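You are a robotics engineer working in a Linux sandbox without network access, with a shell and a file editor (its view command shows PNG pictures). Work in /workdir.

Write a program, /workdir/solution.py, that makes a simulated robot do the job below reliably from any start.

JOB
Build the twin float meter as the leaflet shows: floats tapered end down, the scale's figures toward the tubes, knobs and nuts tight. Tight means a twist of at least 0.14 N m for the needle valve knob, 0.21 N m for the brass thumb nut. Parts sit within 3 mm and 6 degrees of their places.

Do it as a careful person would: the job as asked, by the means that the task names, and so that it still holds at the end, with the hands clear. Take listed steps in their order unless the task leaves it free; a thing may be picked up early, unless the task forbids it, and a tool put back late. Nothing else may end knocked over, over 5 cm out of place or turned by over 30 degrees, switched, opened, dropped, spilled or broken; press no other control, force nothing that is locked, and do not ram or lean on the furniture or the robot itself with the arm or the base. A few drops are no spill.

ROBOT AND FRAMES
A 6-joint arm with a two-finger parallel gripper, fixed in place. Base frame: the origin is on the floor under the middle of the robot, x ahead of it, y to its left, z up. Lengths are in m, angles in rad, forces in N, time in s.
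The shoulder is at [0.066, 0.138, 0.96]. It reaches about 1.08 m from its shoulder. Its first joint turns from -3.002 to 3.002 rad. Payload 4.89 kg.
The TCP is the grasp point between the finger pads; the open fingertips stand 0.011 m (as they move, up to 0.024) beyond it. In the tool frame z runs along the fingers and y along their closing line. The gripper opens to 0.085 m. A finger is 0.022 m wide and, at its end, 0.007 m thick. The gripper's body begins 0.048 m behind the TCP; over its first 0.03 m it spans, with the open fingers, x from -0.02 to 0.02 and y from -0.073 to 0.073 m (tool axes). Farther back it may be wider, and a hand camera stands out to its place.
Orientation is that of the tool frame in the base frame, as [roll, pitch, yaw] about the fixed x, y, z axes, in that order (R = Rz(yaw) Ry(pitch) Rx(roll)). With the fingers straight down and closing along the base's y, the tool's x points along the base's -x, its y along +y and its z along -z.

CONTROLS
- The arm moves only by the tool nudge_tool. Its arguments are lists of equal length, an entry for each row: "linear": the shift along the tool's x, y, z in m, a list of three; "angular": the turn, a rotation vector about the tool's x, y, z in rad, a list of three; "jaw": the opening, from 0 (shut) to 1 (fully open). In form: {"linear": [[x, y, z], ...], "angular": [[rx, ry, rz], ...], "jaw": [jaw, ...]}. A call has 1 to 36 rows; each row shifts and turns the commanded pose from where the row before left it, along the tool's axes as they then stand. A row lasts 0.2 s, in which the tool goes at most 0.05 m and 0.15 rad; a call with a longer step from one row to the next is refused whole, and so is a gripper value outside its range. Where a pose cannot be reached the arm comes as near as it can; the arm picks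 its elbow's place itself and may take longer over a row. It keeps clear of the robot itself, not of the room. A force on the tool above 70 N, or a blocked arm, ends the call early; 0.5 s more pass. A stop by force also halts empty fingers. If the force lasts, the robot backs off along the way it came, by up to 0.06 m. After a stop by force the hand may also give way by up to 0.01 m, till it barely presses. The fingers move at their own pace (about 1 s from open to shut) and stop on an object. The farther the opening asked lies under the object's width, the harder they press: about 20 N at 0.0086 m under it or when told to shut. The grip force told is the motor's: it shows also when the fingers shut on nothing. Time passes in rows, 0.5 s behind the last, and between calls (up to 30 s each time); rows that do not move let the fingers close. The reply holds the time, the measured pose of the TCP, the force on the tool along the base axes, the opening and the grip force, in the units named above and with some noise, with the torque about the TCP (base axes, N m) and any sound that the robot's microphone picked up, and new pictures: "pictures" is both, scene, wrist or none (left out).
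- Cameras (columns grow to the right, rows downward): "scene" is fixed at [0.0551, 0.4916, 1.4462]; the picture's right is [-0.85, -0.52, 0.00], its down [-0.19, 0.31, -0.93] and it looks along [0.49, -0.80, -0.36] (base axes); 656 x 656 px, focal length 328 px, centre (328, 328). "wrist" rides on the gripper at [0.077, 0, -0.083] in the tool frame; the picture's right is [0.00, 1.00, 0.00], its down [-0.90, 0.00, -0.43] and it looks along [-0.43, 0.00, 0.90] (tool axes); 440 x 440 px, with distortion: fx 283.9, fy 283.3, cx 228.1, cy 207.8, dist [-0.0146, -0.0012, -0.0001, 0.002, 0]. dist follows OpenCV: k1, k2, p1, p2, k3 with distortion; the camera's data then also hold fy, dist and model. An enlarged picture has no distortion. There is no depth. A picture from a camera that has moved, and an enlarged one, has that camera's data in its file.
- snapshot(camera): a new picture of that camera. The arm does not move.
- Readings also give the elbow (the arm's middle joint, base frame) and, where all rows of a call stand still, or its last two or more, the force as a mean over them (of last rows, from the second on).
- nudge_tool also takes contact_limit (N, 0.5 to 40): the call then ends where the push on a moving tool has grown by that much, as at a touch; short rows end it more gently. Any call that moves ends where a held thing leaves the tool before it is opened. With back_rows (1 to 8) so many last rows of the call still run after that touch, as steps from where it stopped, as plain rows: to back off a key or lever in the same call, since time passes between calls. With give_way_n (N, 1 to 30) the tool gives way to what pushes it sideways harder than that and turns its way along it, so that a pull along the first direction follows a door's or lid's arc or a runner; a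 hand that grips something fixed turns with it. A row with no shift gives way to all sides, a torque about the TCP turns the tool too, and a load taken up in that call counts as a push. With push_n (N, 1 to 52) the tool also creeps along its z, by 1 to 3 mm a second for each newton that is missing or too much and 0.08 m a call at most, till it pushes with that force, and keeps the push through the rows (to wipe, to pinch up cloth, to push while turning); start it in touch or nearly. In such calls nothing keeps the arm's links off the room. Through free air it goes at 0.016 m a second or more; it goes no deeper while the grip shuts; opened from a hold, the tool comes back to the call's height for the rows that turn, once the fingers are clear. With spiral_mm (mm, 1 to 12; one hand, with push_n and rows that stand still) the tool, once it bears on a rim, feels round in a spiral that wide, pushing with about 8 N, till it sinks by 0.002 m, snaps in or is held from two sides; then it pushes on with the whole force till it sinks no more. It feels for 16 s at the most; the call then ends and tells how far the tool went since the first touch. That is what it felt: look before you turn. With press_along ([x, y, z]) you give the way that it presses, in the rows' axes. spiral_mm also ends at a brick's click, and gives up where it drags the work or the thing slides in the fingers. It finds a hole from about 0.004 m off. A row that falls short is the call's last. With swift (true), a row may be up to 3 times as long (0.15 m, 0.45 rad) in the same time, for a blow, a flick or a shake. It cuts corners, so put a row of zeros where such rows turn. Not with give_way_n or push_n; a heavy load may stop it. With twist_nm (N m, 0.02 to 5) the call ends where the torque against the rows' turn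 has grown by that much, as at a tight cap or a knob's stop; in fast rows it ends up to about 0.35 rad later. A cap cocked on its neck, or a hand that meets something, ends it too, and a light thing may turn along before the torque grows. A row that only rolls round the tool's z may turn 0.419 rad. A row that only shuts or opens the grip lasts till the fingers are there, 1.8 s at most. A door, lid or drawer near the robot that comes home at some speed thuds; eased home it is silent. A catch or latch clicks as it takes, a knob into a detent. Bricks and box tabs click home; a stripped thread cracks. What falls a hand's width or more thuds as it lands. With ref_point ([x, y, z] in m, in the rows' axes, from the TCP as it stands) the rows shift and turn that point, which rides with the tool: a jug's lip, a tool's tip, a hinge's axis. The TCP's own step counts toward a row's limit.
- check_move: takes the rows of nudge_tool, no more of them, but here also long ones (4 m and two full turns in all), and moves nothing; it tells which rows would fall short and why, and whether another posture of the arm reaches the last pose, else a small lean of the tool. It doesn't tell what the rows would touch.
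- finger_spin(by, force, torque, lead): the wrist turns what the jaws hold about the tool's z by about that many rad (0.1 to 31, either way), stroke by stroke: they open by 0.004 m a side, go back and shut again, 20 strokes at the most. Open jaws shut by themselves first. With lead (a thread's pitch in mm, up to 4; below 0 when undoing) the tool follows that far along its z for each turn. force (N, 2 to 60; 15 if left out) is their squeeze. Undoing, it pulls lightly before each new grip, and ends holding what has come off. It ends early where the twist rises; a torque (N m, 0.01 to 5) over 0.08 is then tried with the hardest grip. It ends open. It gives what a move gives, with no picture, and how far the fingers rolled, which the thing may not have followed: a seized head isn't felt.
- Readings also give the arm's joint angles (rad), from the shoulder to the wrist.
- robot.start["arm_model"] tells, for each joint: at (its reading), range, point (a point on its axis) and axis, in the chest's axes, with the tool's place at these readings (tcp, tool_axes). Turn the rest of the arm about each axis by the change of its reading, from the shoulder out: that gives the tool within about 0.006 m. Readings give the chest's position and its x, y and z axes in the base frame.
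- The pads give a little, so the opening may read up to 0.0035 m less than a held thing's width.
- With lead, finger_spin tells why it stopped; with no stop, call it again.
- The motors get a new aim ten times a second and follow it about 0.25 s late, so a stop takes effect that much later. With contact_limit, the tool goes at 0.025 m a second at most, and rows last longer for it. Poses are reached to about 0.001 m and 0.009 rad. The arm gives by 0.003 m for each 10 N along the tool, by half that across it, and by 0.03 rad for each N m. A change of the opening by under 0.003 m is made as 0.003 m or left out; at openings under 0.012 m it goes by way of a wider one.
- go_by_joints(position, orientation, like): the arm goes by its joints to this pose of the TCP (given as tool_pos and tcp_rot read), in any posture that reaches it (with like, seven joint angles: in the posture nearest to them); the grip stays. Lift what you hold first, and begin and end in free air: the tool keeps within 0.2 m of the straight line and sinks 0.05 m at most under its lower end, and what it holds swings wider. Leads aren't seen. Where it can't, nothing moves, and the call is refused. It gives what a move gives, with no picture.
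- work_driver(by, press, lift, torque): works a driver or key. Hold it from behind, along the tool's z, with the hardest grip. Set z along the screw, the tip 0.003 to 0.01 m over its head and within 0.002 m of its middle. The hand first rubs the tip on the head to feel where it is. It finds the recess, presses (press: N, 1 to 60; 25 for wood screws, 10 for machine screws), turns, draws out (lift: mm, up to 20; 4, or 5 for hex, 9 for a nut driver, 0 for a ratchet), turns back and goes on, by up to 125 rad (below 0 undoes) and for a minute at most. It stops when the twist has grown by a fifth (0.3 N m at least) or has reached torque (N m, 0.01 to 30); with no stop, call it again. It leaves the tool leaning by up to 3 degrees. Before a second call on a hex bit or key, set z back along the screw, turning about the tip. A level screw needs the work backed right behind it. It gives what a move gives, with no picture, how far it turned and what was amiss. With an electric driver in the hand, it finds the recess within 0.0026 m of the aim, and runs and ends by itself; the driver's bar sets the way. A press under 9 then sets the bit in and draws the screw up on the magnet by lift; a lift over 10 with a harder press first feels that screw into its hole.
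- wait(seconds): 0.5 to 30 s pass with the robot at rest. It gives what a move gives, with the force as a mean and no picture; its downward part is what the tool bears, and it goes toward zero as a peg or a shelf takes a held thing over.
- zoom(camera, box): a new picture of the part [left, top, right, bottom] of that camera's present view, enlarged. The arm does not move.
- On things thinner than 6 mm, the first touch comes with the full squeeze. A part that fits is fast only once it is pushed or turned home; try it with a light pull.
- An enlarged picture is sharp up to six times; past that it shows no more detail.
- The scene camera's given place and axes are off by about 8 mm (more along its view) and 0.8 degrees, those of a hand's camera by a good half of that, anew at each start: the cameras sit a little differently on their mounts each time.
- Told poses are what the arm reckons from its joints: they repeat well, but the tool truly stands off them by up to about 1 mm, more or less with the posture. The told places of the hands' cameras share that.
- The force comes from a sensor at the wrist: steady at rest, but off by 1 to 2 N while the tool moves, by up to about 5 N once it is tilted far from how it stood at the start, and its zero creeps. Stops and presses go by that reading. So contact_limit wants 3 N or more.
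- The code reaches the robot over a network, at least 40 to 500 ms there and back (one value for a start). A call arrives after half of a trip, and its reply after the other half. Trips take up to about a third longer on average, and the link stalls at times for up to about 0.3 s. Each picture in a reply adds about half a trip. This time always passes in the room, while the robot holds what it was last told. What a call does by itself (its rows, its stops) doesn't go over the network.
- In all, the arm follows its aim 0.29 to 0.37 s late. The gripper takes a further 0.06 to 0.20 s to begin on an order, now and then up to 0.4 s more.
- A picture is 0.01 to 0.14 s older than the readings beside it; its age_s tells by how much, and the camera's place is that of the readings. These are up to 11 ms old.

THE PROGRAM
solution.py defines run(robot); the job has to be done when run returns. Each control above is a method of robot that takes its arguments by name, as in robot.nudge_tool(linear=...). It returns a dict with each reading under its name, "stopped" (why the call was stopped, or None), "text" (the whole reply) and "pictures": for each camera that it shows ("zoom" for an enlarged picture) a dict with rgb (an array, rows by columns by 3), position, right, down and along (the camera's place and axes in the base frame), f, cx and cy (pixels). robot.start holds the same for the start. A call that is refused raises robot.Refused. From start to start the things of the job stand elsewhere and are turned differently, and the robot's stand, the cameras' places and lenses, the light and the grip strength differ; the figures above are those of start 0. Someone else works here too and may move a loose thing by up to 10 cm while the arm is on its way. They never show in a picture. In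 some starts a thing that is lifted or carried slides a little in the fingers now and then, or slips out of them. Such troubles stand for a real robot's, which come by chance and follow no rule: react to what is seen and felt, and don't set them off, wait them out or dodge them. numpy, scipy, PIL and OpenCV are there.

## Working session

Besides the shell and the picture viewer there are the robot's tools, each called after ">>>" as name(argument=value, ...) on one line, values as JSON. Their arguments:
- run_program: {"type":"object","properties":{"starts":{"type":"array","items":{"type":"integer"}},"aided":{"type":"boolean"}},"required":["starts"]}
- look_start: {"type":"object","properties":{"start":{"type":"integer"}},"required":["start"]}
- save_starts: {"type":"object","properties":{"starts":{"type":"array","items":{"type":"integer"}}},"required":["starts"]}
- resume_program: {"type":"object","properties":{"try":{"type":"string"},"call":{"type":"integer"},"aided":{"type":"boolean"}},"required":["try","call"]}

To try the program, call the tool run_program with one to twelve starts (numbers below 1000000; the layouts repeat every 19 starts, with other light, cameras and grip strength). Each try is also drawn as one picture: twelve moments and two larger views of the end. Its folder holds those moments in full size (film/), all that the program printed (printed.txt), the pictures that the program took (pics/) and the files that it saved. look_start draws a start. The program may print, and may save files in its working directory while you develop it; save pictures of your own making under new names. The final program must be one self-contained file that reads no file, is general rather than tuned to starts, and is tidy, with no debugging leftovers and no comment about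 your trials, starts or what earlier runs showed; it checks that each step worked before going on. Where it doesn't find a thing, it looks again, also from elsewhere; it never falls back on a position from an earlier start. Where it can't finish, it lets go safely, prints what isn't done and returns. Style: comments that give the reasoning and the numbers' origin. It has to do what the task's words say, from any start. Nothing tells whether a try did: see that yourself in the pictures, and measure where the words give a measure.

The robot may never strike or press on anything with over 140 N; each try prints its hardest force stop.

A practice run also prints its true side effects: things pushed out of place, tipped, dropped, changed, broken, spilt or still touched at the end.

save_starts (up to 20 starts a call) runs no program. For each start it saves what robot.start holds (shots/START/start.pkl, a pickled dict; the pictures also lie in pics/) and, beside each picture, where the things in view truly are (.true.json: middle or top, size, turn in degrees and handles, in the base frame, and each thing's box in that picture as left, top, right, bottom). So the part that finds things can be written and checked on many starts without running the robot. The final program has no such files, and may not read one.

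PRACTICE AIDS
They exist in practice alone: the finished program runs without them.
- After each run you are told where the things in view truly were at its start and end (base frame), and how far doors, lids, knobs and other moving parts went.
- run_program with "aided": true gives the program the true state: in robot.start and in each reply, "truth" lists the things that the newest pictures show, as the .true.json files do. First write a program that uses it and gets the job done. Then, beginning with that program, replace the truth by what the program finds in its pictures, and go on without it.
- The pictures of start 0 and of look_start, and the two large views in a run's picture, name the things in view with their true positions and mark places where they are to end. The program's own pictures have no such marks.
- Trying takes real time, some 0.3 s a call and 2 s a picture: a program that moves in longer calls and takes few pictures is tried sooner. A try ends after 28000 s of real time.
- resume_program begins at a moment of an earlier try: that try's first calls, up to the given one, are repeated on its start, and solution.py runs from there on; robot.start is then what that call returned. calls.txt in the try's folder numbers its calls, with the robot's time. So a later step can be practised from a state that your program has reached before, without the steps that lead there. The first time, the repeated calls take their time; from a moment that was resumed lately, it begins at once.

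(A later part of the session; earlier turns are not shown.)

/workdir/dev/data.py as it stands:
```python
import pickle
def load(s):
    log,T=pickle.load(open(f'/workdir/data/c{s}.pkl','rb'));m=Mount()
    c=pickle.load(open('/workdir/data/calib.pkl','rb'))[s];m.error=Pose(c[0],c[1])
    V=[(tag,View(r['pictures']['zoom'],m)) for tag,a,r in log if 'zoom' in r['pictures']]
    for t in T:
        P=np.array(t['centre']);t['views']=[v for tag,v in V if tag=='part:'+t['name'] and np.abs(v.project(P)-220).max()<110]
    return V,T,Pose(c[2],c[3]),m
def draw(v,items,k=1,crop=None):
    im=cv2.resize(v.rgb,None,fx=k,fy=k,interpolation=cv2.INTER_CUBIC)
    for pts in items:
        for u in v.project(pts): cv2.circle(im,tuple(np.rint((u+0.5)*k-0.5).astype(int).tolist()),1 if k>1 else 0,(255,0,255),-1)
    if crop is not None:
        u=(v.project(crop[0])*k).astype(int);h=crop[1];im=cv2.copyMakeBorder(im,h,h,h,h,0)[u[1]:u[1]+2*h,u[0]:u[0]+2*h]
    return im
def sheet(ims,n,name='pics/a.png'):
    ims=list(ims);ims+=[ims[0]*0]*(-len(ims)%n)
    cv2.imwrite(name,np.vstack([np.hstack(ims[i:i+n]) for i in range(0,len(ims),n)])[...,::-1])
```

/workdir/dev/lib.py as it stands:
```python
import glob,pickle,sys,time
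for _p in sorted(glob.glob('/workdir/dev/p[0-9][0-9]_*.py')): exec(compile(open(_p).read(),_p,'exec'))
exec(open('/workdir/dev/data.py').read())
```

View /workdir/start0/pics/000_scene.png

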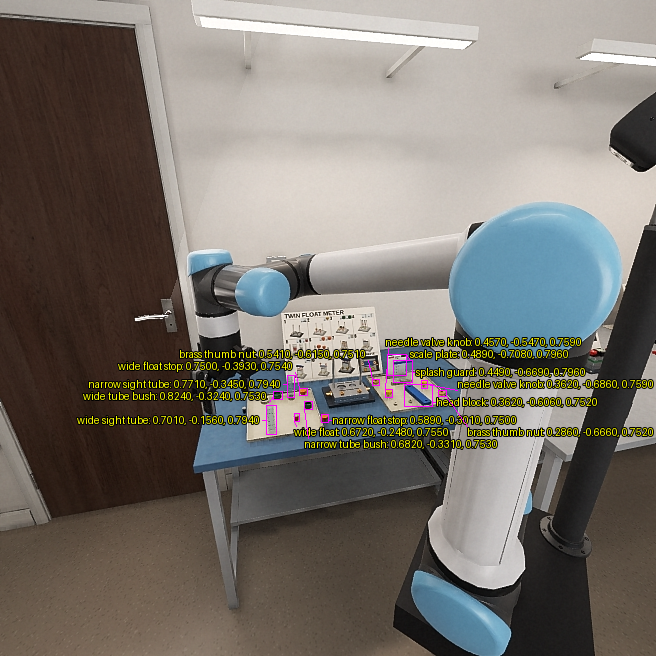

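```bash
cd /workdir; ls runs runs/011_start13 | head -120; ls pics; cat dev/collect.py; cat dev/x2.py
```

```text
runs:
002_start2
003_start1
004_start1
005_start5
006_start2
006_start3
007_start0
007_start1
007_start2
007_start3
007_start4
007_start5
007_start6
007_start7
007_start8
007_start9
008_start10
008_start11
008_start12
008_start13
008_start14
008_start15
008_start16
008_start17
008_start18
009_start16
010_start13
010_start16
010_start18
011_start13
011_start16
011_start18
012_start16

runs/011_start13:
01_base.jpg
01_end.jpg
01_hover.jpg
01_hover.pkl
01_lift.jpg
01_lift.pkl
01_tight.jpg
01_touch.jpg
02_base.jpg
02_end.jpg
02_hover.jpg
02_hover.pkl
02_lift.jpg
02_lift.pkl
02_touch.jpg
03_base.jpg
03_end.jpg
03_hover.jpg
03_hover.pkl
03_lift.jpg
03_lift.pkl
03_touch.jpg
04_base.jpg
04_end.jpg
04_hover.jpg
04_hover.pkl
04_lift.jpg
04_lift.pkl
04_touch.jpg
05_base.jpg
05_end.jpg
05_hover.jpg
05_hover.pkl
05_lift.jpg
05_lift.pkl
05_touch.jpg
06_base.jpg
06_end.jpg
06_hover.jpg
06_hover.pkl
06_lift.jpg
06_lift.pkl
06_touch.jpg
07_base.jpg
07_end.jpg
07_hover.jpg
07_hover.pkl
07_lift.jpg
07_lift.pkl
07_touch.jpg
08_base.jpg
08_end.jpg
08_hover.jpg
08_hover.pkl
08_lift.jpg
08_lift.pkl
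08_touch.jpg
09_base.jpg
09_end.jpg
09_hover.jpg
09_hover.pkl
09_lift.jpg
09_lift.pkl
09_touch.jpg
10_base.jpg
10_end.jpg
10_hover.jpg
10_hover.pkl
10_lift.jpg
10_lift.pkl
10_touch.jpg
11_base.jpg
11_end.jpg
11_hover.jpg
11_hover.pkl
11_lift.jpg
11_lift.pkl
11_touch.jpg
12_base.jpg
12_end.jpg
12_hover.jpg
12_hover.pkl
12_lift.jpg
12_lift.pkl
a.png
b.png
m0.png
m12.png
m18.png
m6.png
import numpy as np, cv2, json, pickle, time
from scipy.spatial.transform import Rotation as Rot
def rpy2R(a): return Rot.from_euler('xyz',a).as_matrix()
def R2rpy(R): return Rot.from_matrix(R).as_euler('xyz')
def Rv(v): return Rot.from_rotvec(v).as_matrix()
def unit(v):
    v=np.array(v,float); return v/np.linalg.norm(v)
def down(yaw,tilt=0.0):
    # tool x points along azimuth yaw; tilt>0 leans the fingers toward -x
    x=np.array([np.cos(yaw),np.sin(yaw),0]);z=np.array([0,0,-1.]);y=np.cross(z,x)
    return np.c_[x,y,z]@Rv([0,-tilt,0])
CAMP=np.array([0.077,0,-0.083]);CAMA=unit([-0.43,0,0.9])
class Arm:
    def __init__(s,robot):
        s.r=robot;s.last=robot.start;s.jaw=1.0;s.sync()
    def sync(s):
        s.p=np.array(s.last['tool_pos']);s.R=rpy2R(s.last['tcp_rot'])
    def rows(s,p,R,step=0.045,ang=0.14):
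        rv=Rot.from_matrix(s.R.T@R).as_rotvec()
        n=int(max(1,np.ceil(np.linalg.norm(p-s.p)/step),np.ceil(np.linalg.norm(rv)/ang)))
        L=[];A=[];Rc=s.R.copy()
        for i in range(n):
            L.append((Rc.T@(p-s.p)/n).tolist());A.append((rv/n).tolist());Rc=Rc@Rv(rv/n)
        return L,A
    def go(s,p=None,R=None,jaw=None,step=0.045,ang=0.14,hold=0,**kw):
        p=s.p if p is None else np.array(p,float);R=s.R if R is None else R
        if jaw is not None:s.jaw=jaw
        L,A=s.rows(p,R,step,ang)
        L+=[[0,0,0]]*hold;A+=[[0,0,0]]*hold
        for i in range(0,len(L),36):
            s.last=s.r.nudge_tool(linear=L[i:i+36],angular=A[i:i+36],jaw=[s.jaw]*len(L[i:i+36]),**kw)
            if s.last['stopped']:
                print('STOP',s.last['stopped']);s.sync();return s.last
        s.p=p;s.R=R
        return s.last
    def lookat(s,t,yaw,tilt,d,**kw):
        R=down(yaw,tilt);c=np.array(t)-d*(R@CAMA)
        return s.go(c-R@CAMP,R,**kw)
def proj(pic,P):
    d=np.atleast_2d(P)-pic['position'];z=d@pic['along']
    return np.c_[pic['cx']+pic['f']*(d@pic['right'])/z,pic['cy']+pic['f']*(d@pic['down'])/z]
def wristcam(a):
    R=rpy2R(a.last['tcp_rot']);p=np.array(a.last['tool_pos'])
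    return dict(position=p+R@CAMP,right=R@[0,1,0],down=R@unit([-.9,0,-.43]),along=R@CAMA,f=283.9,cx=228.1,cy=207.8)
def zoomat(a,P,size):
    c=wristcam(a);u=proj(c,P)[0];z=(np.array(P)-c['position'])@c['along'];h=max(37,size*283.9/z/2)
    h=min(h,219);u=np.clip(u,h,440-h)
    return a.r.zoom(camera='wrist',box=[int(u[0]-h),int(u[1]-h),int(u[0]-h)+int(2*h),int(u[1]-h)+int(2*h)])
def bench(pic):
    X,Y=np.meshgrid(np.arange(-1.3,1.3,0.005),np.arange(-1.3,1.3,0.005))
    P=np.c_[X.ravel(),Y.ravel(),np.full(X.size,0.74)]
    uv=proj(pic,P);uv[(P-pic['position'])@pic['along']<0.05]=-10
    uv=uv.reshape(*X.shape,2).astype('f4')-0.5
    f=cv2.remap(pic['rgb'],uv[...,0],uv[...,1],cv2.INTER_LINEAR).astype(float)+1
    m=(f[...,2]/f[...,0]>1.3)&(f[...,1]/f[...,0]>1.15)&(f[...,2]>40)
    n,lab,st,cen=cv2.connectedComponentsWithStats(m.astype('u1'))
    k=1+np.argmax(st[1:,4]);rect=cv2.minAreaRect(np.argwhere(lab==k)[:,::-1])
    c=np.array(rect[0])*0.005-1.3
    an=np.radians(rect[2]+(90 if rect[1][0]>rect[1][1] else 0))
    if np.array([np.cos(an),np.sin(an)])@c>0: an+=np.pi
    return np.r_[c,0.74],an
def run(robot):
    a=Arm(robot);T={};log=[]
    def upd(r):
        for t in r.get('truth',[]):
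            for k in list(T):
                if k[0]==t['name'] and (np.linalg.norm(np.subtract(k[1],t['centre']))<0.02 or not any(w in k[0] for w in('knob','nut'))): del T[k]
            T[(t['name'],tuple(t['centre']))]=t
    def rec(tag,r):
        upd(r);log.append((tag,{k:v for k,v in a.last.items() if k!='pictures'},r))
    def get(n): return [t for k,t in T.items() if n in k[0]]
    upd(robot.start)
    c,yaw=bench(robot.start['pictures']['scene']);F=np.array([np.cos(yaw),np.sin(yaw),0])
    a.go([a.p[0],a.p[1],1.2])
    rec('over',a.lookat(c+0.05*F,yaw,-0.15,0.68,hold=2,pictures='wrist'))
    rec('overz',zoomat(a,c+0.06*F,0.5))
    b=get('base')
    B=np.array(b[0]['centre']) if b else c+0.06*F
    B[2]=0.778
    if b: yaw=np.radians(b[0]['yaw']-90)
    F=np.array([np.cos(yaw),np.sin(yaw),0]);X=np.array([-F[1],F[0],0])
    for dy,tl,d in((0,-0.3,0.33),(1.3,0.1,0.34),(0,0.25,0.34),(-1.3,0.1,0.34)):
        a.lookat(B,yaw+dy,tl,d,hold=3)
        rec('base',zoomat(a,B,0.19))
    for sx in(-1,1):
        C=B+sx*0.28*X+0.01*F;C[2]=0.74
        a.lookat(C,yaw,-0.35,0.5,hold=3)
        rec('top',zoomat(a,C,0.5))
        for dy in(-0.6,0.6):
            a.lookat(C,yaw+dy,0.1,0.56,hold=3)
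            for u in(0,1):
                for v in(0,1):
                    rec('obl',robot.zoom(camera='wrist',box=[98+u*124,84+v*104,98+u*124+136,84+v*104+136]))
    parts=[t for t in T.values() if not any(w in t['name'] for w in('tray','base','leaf'))]
    parts.sort(key=lambda t:-np.dot(t['centre'],X))
    for dy,tl,d in((0.7,0.1,0.39),(-0.7,-0.1,0.34)):
        for t in parts:
            P=np.array(t['centre'])
            a.lookat(P,yaw+dy,tl,d,hold=2)
            rec('part:'+t['name'],zoomat(a,P,max(t['size'])*1.2+0.03))
        parts=parts[::-1]
    f=open('table.txt','w')
    for t in sorted(T.values(),key=lambda t:t['name']):
        d=np.array(t['centre'])-B
        print(f"{t['name']:20s} {d@X:6.3f} {-d@F:6.3f} {t['centre'][2]} yaw {(t['yaw']-np.degrees(yaw)-90+180)%360-180:5.0f} tilt {t['tilt']}",file=f)
    f.close()
    pickle.dump((log,list(T.values())),open('log1.pkl','wb'))
def run(robot):
    arm=Arm(robot);L=arm.linkage
    g=L.rolled(np.array([0.58,-0.40,1.1]),-EZ,0.3)
    arm.follow(L.way(arm.pose,g,0.04,0.14))
    c=[arm.pose.p.copy()];R=arm.pose.R;rng=np.random.default_rng(0)
    def go(rows,rest=1,ang=None,**k):
        ang=ang or [[0,0,0]]*len(rows)
        arm.note(robot.nudge_tool(linear=[(np.array(r)*MM@R).tolist() for r in rows]+[[0,0,0]]*rest,angular=ang+[[0,0,0]]*rest,jaw=[1]*(len(rows)+rest),**k))
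        c[0]=c[0]+np.sum(rows,0)*MM
        return (arm.pose.p-c[0])/MM
    def trial(name,f,n=6):
        out=[]
        for i in range(n):
            d=rng.uniform(-8,8,3);d[2]=0
            d+=(g.p-c[0])/MM
            out.append(f(d))
        out=np.array(out);say(name,'mean',out.mean(0).round(2),'sd',out.std(0).round(2),out.round(1).tolist())
    Z=lambda z:[0,0,z];O=Z(0)
    trial('plain',lambda d:go([d]))
    for s in(1.2,1.6,2.2,3,5):
        trial(f'up{s}',lambda d:go([d+Z(s),O,Z(-s)]))
    trial('slow1',lambda d:go([d+Z(6),O]+[Z(-1)]*6))
    trial('slow.5',lambda d:go([d+Z(4),O]+[Z(-.5)]*8))
    trial('slow2.4',lambda d:go([d+Z(7.2),O]+[Z(-2.4)]*3))
    trial('slow1c',lambda d:(go([d+Z(6)]),go([Z(-1)]*6,contact_limit=5))[1])
    trial('slow3c',lambda d:(go([d+Z(9)]),go([Z(-3)]*3,contact_limit=5))[1])
    trial('roll',lambda d:go([d,O,O,O],ang=[O,O,Z(.02),Z(-.02)]))
    trial('rest0',lambda d:go([d+Z(6),O]+[Z(-1)]*6,rest=0))
    say(arm.reply['clock'])
    for k in range(3):
        p=robot.zoom(camera='wrist',box=[100,100,300,300])['pictures']['zoom'];say({k:v for k,v in p.items() if k!='rgb'},arm.reply['tcp_rot'])
```

```bash
cd /workdir; export OMP_NUM_THREADS=1; cat > dev/u1.py <<'E'
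exec(open('dev/lib.py').read())
ims=[]
for s in (0,4,9,12):
    log,T=pickle.load(open(f'/workdir/data/c{s}.pkl','rb'))
    ims.append(log[0][2]['pictures']['wrist']['rgb'])
    print([ (t, r['pictures'][list(r['pictures'])[0]]['rgb'].shape) for t,a,r in log[:8]])
for n in ('final0','10_touch'):
    import os
    p=f'runs/011_start13/{n}.jpg'
    if os.path.exists(p): ims.append(cv2.resize(cv2.imread(p)[...,::-1],(440,440)))
sheet(ims,3)
E
python3 dev/u1.py; cat runs/011_start13/printed.txt | tail -20; ls runs/011_start13 | tail -22
```

```text
[('over', (440, 440, 3)), ('overz', (440, 440, 3)), ('base', (440, 440, 3)), ('base', (440, 440, 3)), ('base', (440, 440, 3)), ('base', (440, 440, 3)), ('top', (440, 440, 3)), ('obl', (440, 440, 3))]
[('over', (440, 440, 3)), ('overz', (440, 440, 3)), ('base', (440, 440, 3)), ('base', (440, 440, 3)), ('base', (440, 440, 3)), ('base', (440, 440, 3)), ('top', (440, 440, 3)), ('obl', (440, 440, 3))]
[('over', (440, 440, 3)), ('overz', (440, 440, 3)), ('base', (440, 440, 3)), ('base', (440, 440, 3)), ('base', (440, 440, 3)), ('base', (440, 440, 3)), ('top', (440, 440, 3)), ('obl', (440, 440, 3))]
[('over', (440, 440, 3)), ('overz', (440, 440, 3)), ('base', (440, 440, 3)), ('base', (440, 440, 3)), ('base', (440, 440, 3)), ('base', (440, 440, 3)), ('top', (440, 440, 3)), ('obl', (440, 440, 3))]
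12_hover.pkl
12_lift.jpg
12_lift.pkl
12_touch.jpg
14_base.jpg
14_end.jpg
14_hover.jpg
14_hover.pkl
14_lift.jpg
14_lift.pkl
14_tight.jpg
14_touch.jpg
calls.txt
film
film.png
final-1.jpg
final0.jpg
final1.jpg
log.txt
pics
printed.txt
solution.py
```

View /workdir/pics/a.png

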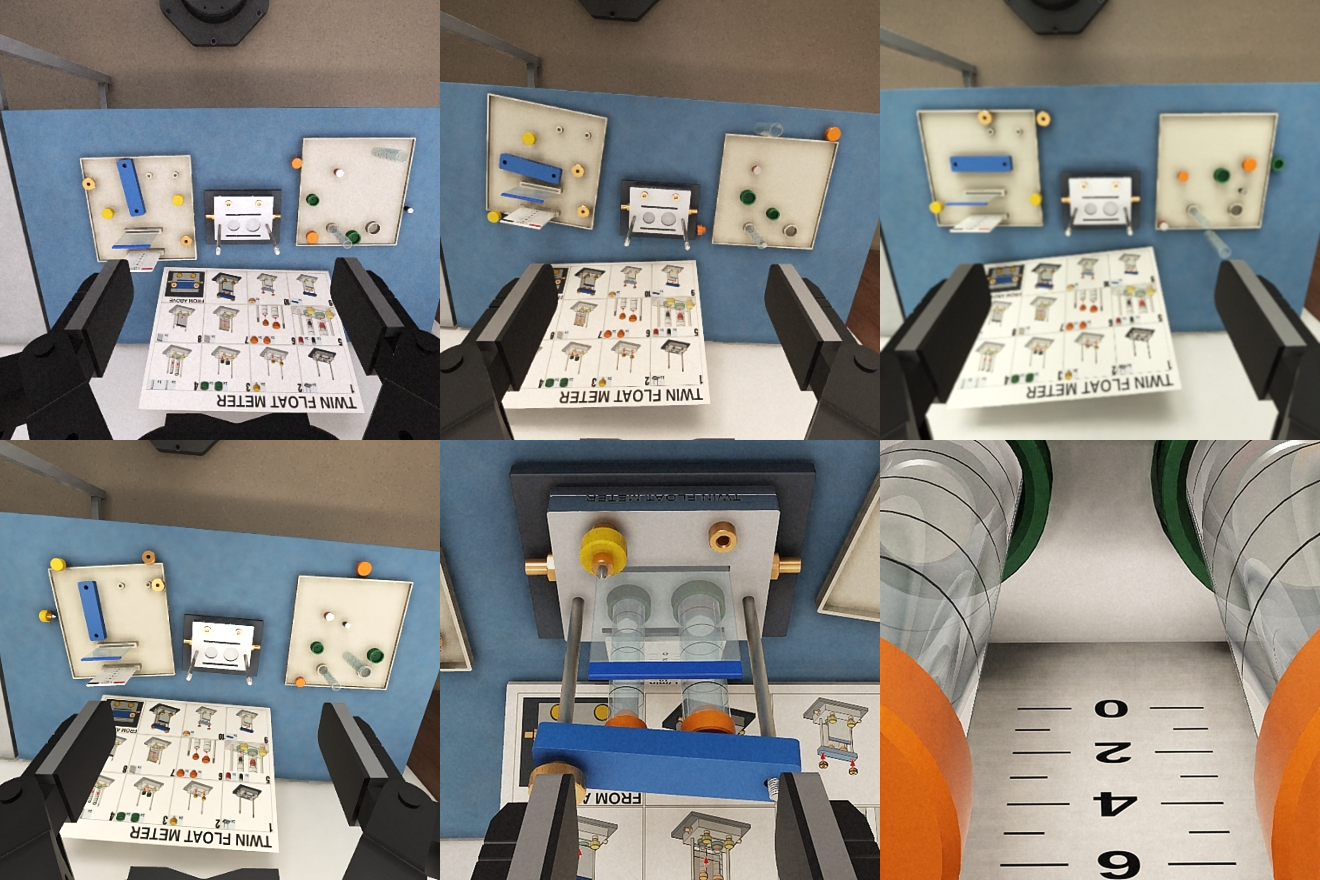

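```bash
cd /workdir; cut -c1-210 runs/011_start13/log.txt | awk '!/^stroke/ || NR%6==0' | grep -v "^   (" | head -190
```

```text
calib 0.30936956996995846 19
===== needle valve knob
01 pre [-0.45, 0.66, -0.0] 0.04 lean 0 h 20.4 dx 0.0
MOVED? {'name': 'needle valve knob', 'centre': [0.189, -0.653, 0.755], 'size': [0.026, 0.026, 0.03], 'yaw': -19.0, 'tilt': 180, 'foot_top_z': [0.74, 0.77]}
{'name': 'needle valve knob', 'centre': [0.189, -0.653, 0.755], 'size': [0.026, 0.026, 0.03], 'yaw': -19.0, 'tilt': 180, 'foot_top_z': [0.74, 0.77]}
01 pre [-0.47, 0.55, -0.0] 0.18 lean 0 h 20.4 dx 0.0
down None [-0.03, 0.15, 0.29] [-0.1 -0.2  0.2]
shut 5.9 29.1 [0.  0.3 1.9] 0
lift None 5.9 [ 0.2 -0.3 -1. ]
01_lift inhand [1.41, -0.41, 0.59] [-0.11  2.28 -0.02] 0.52 y -0.48 gap 5.9
01_hover inhand [1.57, -0.38, 0.63] [-0.43  2.61 -0.  ] 0.54 y -0.45 gap 5.9
   base [-0.11, 0.06, -0.0] 0.09 0.6
above  [-0.36, -0.15, 5.67] F [0.4 0.  0.3] T [0.   0.05 0.  ] roll -0.467 gap 5.9 28.8 t 66.9 []
touch stopped in row 4: the force on the tool changed by as much a [-0.36, -0.05, 1.77] F [ 0.6 -0.3  0.9] T [-0.01  0.05 -0.01] roll -0.466 gap 5.9 29.3 t 68.3 []
first  [0.44, 0.35, 1.87] F [0.2 0.  0.5] T [-0.02  0.02 -0.01] roll -0.166 gap 5.9 29.2 t 70.4 []
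open  [0.04, 0.25, 1.97] F [ 0.2 -0.3  0.1] T [0.04 0.03 0.01] roll -0.167 gap 37.0 0.1 t 446.8 []
away  [0.04, 0.15, 41.37] F [0.8 0.4 0. ] T [-0.05  0.09 -0.02] roll -0.167 gap 37.0 0.0 t 448.7 []
  END ([32.91, -43.99, 64.0], 'foot', [49.0, 79.0], 'yaw', -28.0, 'tilt', 180, {})
===== wide tube bush
02 pre [-0.5, -1.12, 0.0] 0.79 lean -10 h 11.7 dx 4.0
down None [0.11, -0.16, -0.38] [0.7 0.2 0.8]
shut 32.7 30.5 [0.9 0.5 0.3] 0
lift None 32.7 [0.5 0.5 0. ]
02_lift inhand [0.26, -1.59, -0.27] [ 0.15  0.41 -0.03] 0.78 y -0.91 gap 32.7
02_hover inhand [0.29, -1.78, -0.12] [ 0.52  0.45 -0.09] 0.72 y -1.09 gap 32.7
   base [0.31, -0.34, -0.0] 0.02 0.8
above  [0.79, 0.07, 13.67] F [0.8 0.2 0.4] T [-0.03  0.13  0.  ] roll -0.76 gap 32.7 31.0 t 484.5 []
touch stopped in row 8: the force on the tool changed by as much a [-0.51, 0.17, -0.13] F [1.2 0.3 1.2] T [-0.06  0.1  -0.01] roll -0.763 gap 32.7 31.2 t 486.7 []
push  [-0.51, 0.17, -0.13] F [0.6 0.8 5. ] T [-0.01  0.15  0.  ] roll -0.763 gap 32.7 31.2 t 489.1 []
push  [-0.51, 0.17, -0.13] F [0.  1.5 8.9] T [0.06 0.16 0.  ] roll -0.763 gap 32.7 31.0 t 491.1 []
push  [-0.51, 0.17, -0.13] F [-0.7  2.6 12.9] T [ 0.04  0.19 -0.01] roll -0.764 gap 32.7 30.6 t 493.1 []
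ease  [-0.51, 0.17, -0.13] F [0.3 1.2 7. ] T [0.03 0.13 0.01] roll -0.764 gap 32.7 31.0 t 494.9 []
open  [-0.61, 0.17, -0.13] F [0.9 0.5 0.9] T [-0.06  0.13 -0.01] roll -0.763 gap 43.6 0.1 t 496.9 []
away  [0.09, 0.17, 37.27] F [ 0.8  0.9 -0.2] T [-0.1   0.09 -0.04] roll -0.763 gap 43.6 0.2 t 498.8 []
  END ([-22.74, 7.87, 41.0], 'foot', [32.0, 50.0], 'yaw', 175.0, 'tilt', 0, {})
===== narrow tube bush
03 pre [0.13, -0.86, -0.0] 0.85 lean -10 h 11.7 dx 4.0
down None [-0.73, -0.66, -0.07] [ 0.9 -0.6  1.4]
shut 26.7 30.8 [0.7 0.1 1.2] 0
lift None 26.7 [ 0.9 -0.1  0.1]
03_lift inhand [0.14, -1.04, -0.19] [ 0.22  0.51 -0.04] 0.77 y -0.96 gap 26.7
03_hover inhand [0.03, -1.03, -0.32] [-0.09 -0.1   0.01] 0.8 y -0.96 gap 26.7
   base [0.52, 1.31, -0.0] -0.13 0.71
above  [-0.35, 0.28, 12.52] F [-0.2 -0.2  0.4] T [ 0.02 -0.05  0.  ] roll 2.394 gap 26.7 30.9 t 542.5 []
touch stopped in row 7: the force on the tool changed by as much a [0.55, 0.38, 0.42] F [ 0.  -0.7  1.1] T [ 0.07 -0.03 -0.02] roll 2.4 gap 26.7 30.7 t 544.5 []
push  [0.55, 0.38, 0.42] F [-0.8  0.1  5.2] T [ 0.09 -0.03 -0.01] roll 2.4 gap 26.7 30.8 t 546.9 []
push  [0.65, 0.28, 0.32] F [-1.5  0.7  9.4] T [ 0.15 -0.01  0.01] roll 2.398 gap 26.7 30.7 t 548.9 []
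push  [0.75, 0.28, 0.32] F [-2.4  1.6 13.5] T [0.16 0.02 0.  ] roll 2.398 gap 26.7 30.4 t 550.9 []
ease  [0.75, 0.18, 0.32] F [-0.7  0.   5.2] T [ 0.11 -0.02 -0.01] roll 2.4 gap 26.7 30.6 t 552.6 []
open  [0.75, 0.18, 0.32] F [-0.1 -0.3  0.8] T [ 0.02 -0.03 -0.01] roll 2.4 gap 37.6 0.1 t 554.7 []
away  [0.55, 0.28, 37.62] F [-0.2 -0.6 -0.2] T [ 0.07 -0.02 -0.03] roll 2.399 gap 37.6 0.1 t 556.6 []
  END ([21.1, 7.68, 41.0], 'foot', [32.0, 50.0], 'yaw', -164.0, 'tilt', 0, {})
===== wide sight tube
04 pre [-0.5, -1.24, 0.0] 0.6 lean 0 h 79.0 dx 0.0
down None [-0.1, 0.14, -0.51] [0.7 0.3 0.6]
shut 25.7 31.0 [0.8 0.2 0.7] 0
lift None 25.7 [ 0.5  0.2 -0.4]
04_lift inhand [-0.14, 0.25, -0.37] [-0.9   0.04  0.  ] 0.74 y 0.45 gap 25.7
04_hover inhand [-0.72, -0.35, -0.83] [-0.49 -0.62  0.  ] 0.3 y -0.14 gap 25.7
   base [-0.36, 0.54, -0.0] -0.02 0.7
above  [0.45, 0.57, 13.33] F [0.3 0.  0.5] T [0.   0.04 0.  ] roll 1.364 gap 25.7 31.0 t 603.1 []
touch stopped in row 8: the force on the tool changed by as much a [-0.05, 0.27, 0.43] F [0.5 0.1 1.3] T [-0.03  0.07  0.  ] roll 1.364 gap 25.7 31.0 t 605.5 []
push  [0.15, 0.17, 0.33] F [0.2 0.4 5.1] T [0.03 0.11 0.  ] roll 1.365 gap 25.7 30.0 t 607.8 []
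push  [0.35, -0.03, 0.33] F [-0.3  0.7  9.1] T [0.08 0.11 0.  ] roll 1.364 gap 25.7 30.6 t 609.8 []
push  [0.55, -0.13, 0.43] F [-0.6  1.4 13.1] T [0.1  0.19 0.  ] roll 1.365 gap 25.7 31.0 t 611.9 []
ease  [0.55, -0.13, 0.43] F [0.  0.6 5.1] T [0.02 0.1  0.  ] roll 1.365 gap 25.7 31.4 t 613.6 []
open  [0.55, -0.13, 0.43] F [0.5 0.2 0.7] T [-0.03  0.05  0.  ] roll 1.365 gap 37.6 0.0 t 615.6 []
away  [0.35, 0.37, 38.23] F [ 0.3  0.  -0.4] T [ 0.    0.04 -0.01] roll 1.365 gap 37.6 0.1 t 617.5 []
  END ([-22.74, 7.87, 90.0], 'foot', [40.0, 140.0], 'yaw', -106.0, 'tilt', 0, {})
===== narrow sight tube
05 pre [-0.12, -1.1, -0.0] 0.45 lean 0 h 76.0 dx 0.0
down None [-0.18, -0.4, 0.58] [1.  0.3 0.8]
shut 19.5 30.7 [0.3 0.3 0.8] 0
lift None 19.5 [ 0.3  0.1 -0.4]
05_lift inhand [0.07, -0.95, -0.45] [-0.38 -0.11 -0.  ] 0.53 y -0.53 gap 19.5
05_hover inhand [-0.12, -0.6, -0.47] [-0.49 -0.34 -0.  ] 0.6 y -0.18 gap 19.5
   base [-0.23, 0.81, 0.0] -0.02 0.76
above  [-0.21, 0.45, 12.96] F [ 0.3  0.  -0.1] T [0.   0.03 0.01] roll 1.306 gap 19.5 30.9 t 658.3 []
touch stopped in row 7: the force on the tool changed by as much a [0.39, 0.15, 0.56] F [ 0.4 -0.1  1.1] T [-0.01  0.02  0.01] roll 1.309 gap 19.5 30.8 t 660.3 []
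push  [0.39, 0.15, 0.46] F [-0.3  0.1  4.6] T [0.08 0.02 0.  ] roll 1.309 gap 19.5 31.0 t 662.7 []
push  [0.39, -0.05, 0.46] F [-0.5  0.7  8.7] T [0.1  0.07 0.01] roll 1.308 gap 19.5 30.8 t 664.7 []
push  [0.59, -0.25, 0.46] F [-1.   1.  12.8] T [0.15 0.08 0.  ] roll 1.308 gap 19.5 30.8 t 666.7 []
ease  [0.59, -0.25, 0.46] F [-0.3  0.4  6.8] T [0.09 0.04 0.01] roll 1.308 gap 19.5 30.7 t 668.5 []
open  [0.59, -0.25, 0.46] F [0.1 0.  0.6] T [0. 0. 0.] roll 1.309 gap 31.7 0.1 t 670.5 []
away  [0.19, 0.25, 37.96] F [0.5 0.1 0.3] T [-0.02  0.05 -0.01] roll 1.309 gap 31.7 0.0 t 672.4 []
  END ([21.1, 7.68, 90.0], 'foot', [40.0, 140.0], 'yaw', 126.0, 'tilt', 0, {})
===== wide float
06 pre [-0.33, -0.56, 0.0] 0.6 lean 0 h 15.0 dx 0.0
down None [-0.27, 0.26, 0.29] [0.7 0.2 0.7]
shut 18.2 30.6 [0.4 0.2 0.9] 0
lift None 18.2 [0.1 0.1 0.2]
06_lift inhand [1.42, -0.66, -0.97] [-0.22  2.57 -0.  ] 0.54 y -0.85 gap 18.2
06_hover inhand [1.51, -0.71, -1.04] [0.51 2.81 0.  ] 0.57 y -0.9 gap 18.2
   base [-0.39, 0.41, 0.0] -0.03 0.7
above  [-0.79, -0.17, 13.04] F [1.  0.2 0.8] T [-0.04  0.12 -0.01] roll 1.186 gap 18.2 30.5 t 712.1 []
touch  [0.21, -0.17, 0.04] F [ 0.2 -0.2  1.2] T [0.03 0.01 0.01] roll 1.191 gap 18.2 30.4 t 714.3 []
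open  [0.31, -0.17, 0.04] F [ 0.2 -0.3  0.9] T [0.05 0.01 0.  ] roll 1.191 gap 28.4 0.1 t 716.3 ['heard: thud']
away  [0.21, 0.03, 39.74] F [-0.1  0.4  0.1] T [-0.07 -0.03 -0.03] roll 1.191 gap 28.4 0.1 t 718.1 []
  END ([-23.44, 8.58, 51.0], 'foot', [40.0, 63.0], 'yaw', -110.0, 'tilt', 0, {})
===== narrow float
07 pre [-0.67, -1.1, -0.0] 0.68 lean 0 h 15.0 dx 0.0
down None [-0.03, 0.2, -0.99] [ 0.5 -0.3  1.1]
shut 12.5 31.3 [ 0.3 -0.4  0.4] 0
lift None 12.5 [ 0.8 -0.3 -0.3]
07_lift inhand [0.35, -0.52, 0.15] [-0.4   0.76  0.  ] 0.74 y -0.66 gap 12.5
07_hover inhand [0.01, -0.5, -0.21] [-0.33  0.95 -0.  ] 0.7 y -0.64 gap 12.5
   base [-0.4, 0.6, 0.0] -0.01 0.72
above  [-0.34, 0.91, 12.8] F [ 0.  -0.1  0.3] T [ 0.01 -0.01 -0.01] roll 1.126 gap 12.5 30.9 t 756.8 []
touch  [0.16, -0.19, 0.1] F [0.2 0.  1.2] T [0.   0.02 0.01] roll 1.126 gap 12.5 30.9 t 759.1 []
open  [0.16, -0.19, 0.2] F [ 0.4 -0.1  1.3] T [0.01 0.05 0.01] roll 1.135 gap 23.1 0.2 t 761.0 ['heard: thud']
away  [-0.04, 0.01, 40.2] F [ 0.4 -0.1  0.6] T [ 0.    0.03 -0.03] roll 1.135 gap 23.1 0.0 t 762.9 []
  END ([21.81, 6.97, 51.0], 'foot', [40.0, 63.0], 'yaw', 64.0, 'tilt', 0, {})
===== wide float stop
08 pre [0.01, -0.32, 0.0] 0.78 lean 0 h 13.5 dx 4.0
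down None [-0.55, 0.21, -0.49] [0.1 0.1 1.2]
shut 28.4 30.6 [0.3 0.  0.6] 0
lift None 28.4 [ 0.1  0.3 -0.3]
08_lift inhand [-0.95, -1.31, -0.19] [-0.2   0.71 -0.  ] 0.88 y -0.86 gap 28.4
08_hover inhand [-1.4, -2.4, -0.21] [ 4.5  -2.29 -0.  ] 0.55 y -1.95 gap 28.4
   base [-0.37, 0.67, 0.0] -0.02 0.79
above  [0.74, -0.07, 12.88] F [ 0.1 -0.2  0.3] T [ 0.03 -0.01 -0.01] roll 1.011 gap 28.4 31.3 t 804.0 []
touch stopped in row 7: the force on the tool changed by as much a [0.24, 0.03, 0.68] F [0.5 0.  0.6] T [0.03 0.07 0.  ] roll 1.009 gap 28.4 30.6 t 806.1 []
push  [0.04, 0.23, 0.48] F [0.  0.5 4.6] T [0.07 0.14 0.  ] roll 1.009 gap 28.4 30.8 t 808.4 []
push  [-0.36, 0.13, 0.18] F [-0.7  1.   8.3] T [0.15 0.18 0.01] roll 1.009 gap 28.4 31.1 t 810.4 []
push  [-0.36, 0.03, 0.18] F [-2.   1.7 13.2] T [ 0.2   0.17 -0.01] roll 1.009 gap 28.4 31.1 t 812.5 []
ease  [0.44, 0.33, 0.48] F [-1.   0.5  5.6] T [ 0.05  0.12 -0.02] roll 1.01 gap 28.4 30.5 t 814.2 []
open  [0.34, 0.43, 0.48] F [ 0.3 -0.1  0.7] T [ 0.01  0.02 -0.01] roll 1.01 gap 40.3 0.0 t 816.1 []
away  [0.54, -0.47, 37.58] F [ 0.1 -0.1  0.3] T [ 0.01  0.   -0.03] roll 1.009 gap 40.3 0.0 t 817.9 []
  END ([-22.74, 7.87, 142.0], 'foot', [132.0, 152.0], 'yaw', 19.0, 'tilt', 0, {})
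===== narrow float stop
09 pre [0.47, -0.16, 0.0] 0.77 lean 0 h 12.0 dx 4.0
down None [-0.03, 0.14, -0.29] [ 0.4 -0.4  0.8]
shut 22.8 30.7 [ 0.1 -0.5  0.5] 0
lift None 22.8 [ 0.4 -0.1  0.3]
09_lift inhand [0.19, -1.04, -0.06] [-0.03  0.34 -0.  ] 0.9 y -0.62 gap 22.8
09_hover inhand [-0.09, -1.09, -0.32] [-0.12  0.    0.  ] 0.9 y -0.67 gap 22.8
   base [-0.37, 0.62, 0.0] -0.01 0.74
above  [0.12, 0.2, 13.41] F [ 0.2 -0.3  0.8] T [0.04 0.01 0.  ] roll 1.3 gap 22.8 31.2 t 863.5 []
touch stopped in row 8: the force on the tool changed by as much a [0.32, -0.1, 0.31] F [ 0.4 -0.4  1.2] T [ 0.06  0.03 -0.01] roll 1.294 gap 22.8 31.1 t 865.8 []
push  [0.42, -0.1, 0.31] F [ 0.2 -0.1  4.9] T [ 0.08  0.05 -0.01] roll 1.294 gap 22.8 31.0 t 868.1 []
push  [0.52, -0.3, 0.31] F [-0.5  0.1  8.9] T [ 0.15  0.04 -0.01] roll 1.294 gap 22.8 30.7 t 870.1 []
push  [0.72, -0.6, 0.31] F [-0.5  0.5 13. ] T [ 0.17  0.1  -0.01] roll 1.294 gap 22.8 30.4 t 872.2 []
ease  [0.62, -0.1, 0.31] F [-0.1 -0.6  6.8] T [0.06 0.03 0.  ] roll 1.295 gap 22.8 30.8 t 873.9 []
open  [0.62, -0.0, 0.41] F [ 0.2 -0.3  0.7] T [0.05 0.01 0.  ] roll 1.295 gap 34.3 0.2 t 876.0 []
away  [0.82, 0.2, 37.31] F [ 0.4 -0.6 -0.1] T [ 0.07  0.03 -0.04] roll 1.295 gap 34.3 0.0 t 877.8 []
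  END ([21.81, 8.39, 142.0], 'foot', [132.0, 152.0], 'yaw', -15.0, 'tilt', 0, {})
===== scale plate
10 pre [-1.15, -0.31, -0.0] 0.37 lean 10 h 80.0 dx 0.0
down None [0.16, 0.1, 0.3] [ 0.1 -0.5  0.9]
shut 79.9 30.8 [0.2 0.  0.9] 0
lift None 79.9 [ 0.  -0.4 -0.5]
10_lift inhand [-1.53, -0.98, 0.47] [-0.11 -0.68  0.08] 0.58 y -1.29 gap 79.9
10_hover inhand [-2.18, -0.1, -0.1] [-0.43 -1.35 -0.3 ] 0.47 y -0.4 gap 79.9
   base [-0.3, -0.18, -0.0] -0.03 0.74
above  [-0.35, -0.56, 12.88] F [ 0.2 -0.3  0. ] T [ 0.01  0.   -0.02] roll -0.05 gap 79.9 31.1 t 913.7 []
touch stopped in row 4: the force on the tool changed by as much a [0.35, -0.66, 7.58] F [ 0.1 -0.3  1.4] T [ 0.02 -0.01 -0.02] roll -0.048 gap 79.9 30.5 t 915.3 []
push  [0.35, -0.86, 7.38] F [-0.4 -0.4  5.1] T [ 0.15 -0.08 -0.01] roll -0.051 gap 79.9 30.3 t 917.6 []
push  [0.35, -0.66, 7.28] F [-0.4 -1.1  9.1] T [ 0.1  -0.06 -0.03] roll -0.05 gap 79.9 30.9 t 919.6 []
push  [0.55, -0.66, 7.18] F [-0.5 -0.8 12.8] T [ 0.15 -0.02 -0.01] roll -0.051 gap 79.9 31.0 t 921.7 []
ease  [0.35, -0.66, 7.28] F [1.6 0.  5.4] T [ 0.09 -0.13 -0.03] roll -0.052 gap 79.9 30.7 t 923.4 []
open  [0.25, -0.66, 7.28] F [ 0.3 -0.3  0.8] T [ 0.01  0.01 -0.02] roll -0.052 gap 85.1 0.1 t 925.3 []
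away  [0.45, -0.16, 45.38] F [-0.1 -0.6 -0.2] T [ 0.06 -0.02 -0.05] roll -0.047 gap 85.1 0.0 t 927.1 []
  END ([-0.54, 74.95, 27.0], 'foot', [0.0, 53.0], 'yaw', -130.0, 'tilt', 116, {})
===== splash guard
11 pre [-0.88, -0.97, -0.0] 0.58 lean -10 h 80.0 dx 0.0
down None [-0.12, -0.62, 0.1] [0.7 0.5 0.9]
shut 79.9 30.1 [0.6 0.6 0.7] 0
lift None 79.9 [0.6 0.4 0. ]
11_lift inhand [-0.34, -0.08, 1.4] [0.11 0.94 0.14] 0.56 y -0.73 gap 79.9
11_hover inhand [-0.61, -0.58, 0.58] [0.43 0.06 0.53] 0.65 y -1.22 gap 79.9
   base [-0.34, 0.16, -0.0] 0.03 0.8
above  [0.62, -0.46, 12.93] F [0.5 0.6 0. ] T [-0.06  0.05 -0.02] roll -0.081 gap 79.9 30.4 t 962.6 []
touch stopped in row 4: the force on the tool changed by as much a [0.42, 0.64, 7.73] F [ 1.5 -0.1  1.3] T [ 0.03  0.17 -0.03] roll -0.08 gap 79.9 30.3 t 964.1 []
push  [0.42, 0.54, 7.63] F [0.8 0.3 4.6] T [ 0.07  0.14 -0.04] roll -0.081 gap 79.9 30.0 t 966.5 []
push  [0.32, 0.34, 7.53] F [0.2 0.8 8.5] T [ 0.15  0.14 -0.06] roll -0.08 gap 79.9 30.8 t 968.5 []
push  [0.22, 0.14, 7.33] F [-0.5  0.9 12.6] T [ 0.3   0.12 -0.08] roll -0.08 gap 79.9 30.4 t 970.6 []
ease  [0.62, -0.36, 7.43] F [0.9 0.7 5.3] T [ 0.1   0.02 -0.04] roll -0.08 gap 79.9 30.8 t 972.3 []
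open  [0.42, -0.36, 7.53] F [ 1.  -0.3  0.6] T [ 0.08  0.12 -0.02] roll -0.08 gap 85.1 0.1 t 974.1 []
away  [0.42, 0.14, 45.03] F [ 0.4 -0.1  0. ] T [ 0.03  0.03 -0.02] roll -0.079 gap 85.1 0.1 t 976.0 []
  END ([-0.93, -18.39, 76.0], 'foot', [24.0, 128.0], 'yaw', -135.0, 'tilt', 0, {})
===== head block
12 pre [-0.33, -0.8, -0.0] 0.72 lean 0 h 7.5 dx 0.0
down None [0.22, -0.6, -0.34] [-0.2 -0.2  0.3]
shut 34.0 30.9 [0.4 0.1 0.7] 0
lift None 34.0 [ 0.3 -0.2 -1.6]
12_lift inhand [-0.57, -0.9, 0.46] [-0.28 -0.05 -0.79] 0.9 y -0.46 gap 34.0
12_hover inhand [-0.21, -0.78, -0.02] [-1.98 -0.35 -0.75] 0.88 y -0.34 gap 34.0
   base [-0.21, 0.55, -0.0] 0.05 0.77
above  [0.17, -0.42, 35.14] F [ 0.3 -0.1 -0.8] T [ 0.01  0.04 -0.01] roll 1.516 gap 34.0 30.8 t 1013.9 []
touch stopped in row 15: the force on the tool changed by as much  [0.47, 0.18, 0.24] F [0.  0.2 0.9] T [-0.03 -0.01 -0.01] roll 1.518 gap 34.0 30.6 t 1017.4 []
```

```bash
cd /workdir; df -h . | tail -1; du -sh runs; ls runs/011_start13/pics | head; cat runs/011_start13/pics/$(ls runs/011_start13/pics | sed -n 3p); head -12 runs/011_start13/calls.txt | cut -c1-200; cat runs/011_start13/printed.txt | tail; grep -A1 stroke runs/011_start16/log.txt | tail -22 | cut -c1-220; grep -A1 stroke runs/011_start13/log.txt | tail -12 | cut -c1-220; python3 -c "
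import pickle;r=pickle.load(open('shots/0/start.pkl','rb'));print(r['arm_model']['range']);print(r.keys())"
```

```text
/dev/vda        252G  3.2G   78G   4% /
1.2G	runs
000_scene.json
000_scene.png
000_wrist.json
000_wrist.png
002_zoom.json
002_zoom.png
005_zoom.json
005_zoom.png
007_zoom.json
007_zoom.png
{"position": [0.2321, -0.5375, 1.1385], "right": [-0.0002, 1.0, -0.0024], "down": [0.9036, 0.0012, 0.4284], "along": [0.4284, -0.0021, -0.9036], "f": 283.9, "cx": 228.1, "cy": 207.8, "fy": 283.3, "dist": [-0.0146, -0.0012, -0.0001, 0.002, 0], "model": "radial", "age_s": 0.049}1 3.9 s nudge_tool
2 4.1 s zoom
3 7.6 s nudge_tool
4 7.8 s zoom
5 12.4 s nudge_tool
6 12.5 s zoom
7 15.7 s nudge_tool
8 15.9 s zoom
9 20.2 s nudge_tool
10 20.4 s zoom
11 24.7 s nudge_tool
12 24.9 s zoom
stroke  [-0.04, -0.09, -6.07] F [-0.1 -0.2 -0.1] T [ 0.03 -0.02 -0.03] roll 0.633 gap 25.7 32.0 t 176.2 []
   ([-33.82, -46.19, 59.0], 'foot', [44.0, 74.0], 'yaw', -138.0, 'tilt', 0, {})
stroke  [-0.04, -0.09, -5.87] F [-0.3 -0.2  0.2] T [ 0.03 -0.04 -0.03] roll 0.63 gap 26.0 31.7 t 186.4 []
   ([-33.82, -46.19, 59.0], 'foot', [44.0, 74.0], 'yaw', 118.0, 'tilt', 0, {})
stroke  [-0.04, 0.01, -5.87] F [-0.3 -0.2 -0.3] T [ 0.01 -0.03 -0.03] roll 0.637 gap 25.7 31.8 t 196.6 []
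   ([-33.82, -46.19, 58.0], 'foot', [43.0, 73.0], 'yaw', 14.0, 'tilt', 0, {})
stroke  [-0.04, -0.09, -6.17] F [-0.1 -0.2 -0.1] T [ 0.05  0.01 -0.01] roll 0.632 gap 25.7 32.0 t 206.7 []
   ([-33.82, -46.19, 58.0], 'foot', [43.0, 73.0], 'yaw', -89.0, 'tilt', 0, {})
stroke  [0.06, 0.01, -7.27] F [ 0.1 -0.1 -0.2] T [ 0.02  0.   -0.03] roll 0.633 gap 26.0 31.5 t 219.5 []
   ([-33.82, -46.19, 58.0], 'foot', [43.0, 73.0], 'yaw', 167.0, 'tilt', 0, {})
stroke  [0.06, 0.01, -7.27] F [ 0.1 -0.5  0.4] T [0.07 0.01 0.01] roll 0.633 gap 25.7 31.9 t 229.4 []
   ([-33.82, -46.19, 57.0], 'foot', [42.0, 72.0], 'yaw', 64.0, 'tilt', 0, {})
stroke  [-0.14, 0.01, -7.87] F [-0.2 -0.7  0.2] T [ 0.07 -0.02  0.  ] roll 0.632 gap 26.0 31.4 t 242.0 []
   ([-33.82, -46.19, 57.0], 'foot', [42.0, 72.0], 'yaw', -39.0, 'tilt', 0, {})
stroke  [-0.14, 0.01, -7.87] F [ 0.  -0.8  0.2] T [ 0.09  0.02 -0.02] roll 0.631 gap 25.7 31.3 t 251.7 []
   ([-33.82, -46.19, 57.0], 'foot', [42.0, 72.0], 'yaw', -143.0, 'tilt', 0, {})
stroke  [-0.14, 0.01, -7.87] F [ 0.  -0.1  0.1] T [0.03 0.02 0.02] roll 0.632 gap 25.7 32.1 t 262.0 []
   ([-33.82, -46.19, 57.0], 'foot', [42.0, 72.0], 'yaw', 114.0, 'tilt', 0, {})
stroke  [-0.14, 0.01, -7.87] F [-0.2 -0.1  0.1] T [-0.01 -0.04 -0.01] roll 0.63 gap 26.0 31.4 t 272.1 []
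   ([-33.82, -46.19, 56.0], 'foot', [41.0, 71.0], 'yaw', 11.0, 'tilt', 0, {})
stroke  [-0.24, 0.01, -8.97] F [ 0.5 -0.3  0.1] T [-0.02  0.07  0.38] roll 0.622 gap 25.7 32.1 t 284.5 []
   ([-33.82, -46.19, 56.0], 'foot', [41.0, 71.0], 'yaw', -65.0, 'tilt', 0, {})
stroke  [1.89, -1.03, 1.6] F [ 7.5 -5.8  0.5] T [-0.09 -0.09  0.02] roll 1.239 gap 28.1 31.0 t 1176.0 []
   ([53.62, 6.13, 177.0], 'foot', [169.0, 184.0], 'yaw', -7.0, 'tilt', 0, {})
stroke  [2.49, -0.43, 1.2] F [ 9.6 -3.   0.3] T [ 0.03 -0.07  0.04] roll 1.24 gap 27.1 30.7 t 1182.8 []
   ([53.62, 6.13, 176.0], 'foot', [169.0, 184.0], 'yaw', -139.0, 'tilt', 0, {})
stroke  [2.19, -0.63, 1.2] F [ 7.6 -4.8 -0.2] T [-0.07 -0.01  0.03] roll 1.236 gap 28.1 30.5 t 1189.3 []
   ([53.62, 6.13, 176.0], 'foot', [168.0, 183.0], 'yaw', 83.0, 'tilt', 0, {})
stroke  [2.69, -0.13, 0.9] F [ 9.2 -2.5 -0.3] T [-0.08 -0.08  0.03] roll 1.237 gap 27.1 31.1 t 1195.9 []
   ([53.62, 6.13, 175.0], 'foot', [168.0, 183.0], 'yaw', -50.0, 'tilt', 0, {})
stroke  [2.19, -1.23, 0.0] F [ 8.2 -3.6  0.2] T [-0.07 -0.06  0.03] roll 1.237 gap 28.1 30.5 t 1205.1 []
   ([53.62, 6.13, 175.0], 'foot', [167.0, 182.0], 'yaw', 173.0, 'tilt', 0, {})
stroke  [2.59, -0.73, 0.4] F [ 9.1 -2.5  0. ] T [-0.11 -0.24  0.12] roll 1.233 gap 27.1 30.9 t 1212.1 []
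   ([54.33, 6.84, 174.0], 'foot', [167.0, 182.0], 'yaw', 43.0, 'tilt', 0, {})
[[-2.96706, 2.96706], [-1.65806, 1.95477], [0.0, 0.0], [0.03491, 2.86234], [-1.15192, 4.76475], [-2.96706, 2.96706], [-3.05433, 3.05433]]
dict_keys(['stopped', 'text', 'clock', 'tool_pos', 'tcp_rot', 'wrist_force', 'ft_torque', 'finger_gap', 'grip_force', 'joint angles', 'elbow', 'chest position', 'chest axes', 'pictures', 'arm_model'])
```

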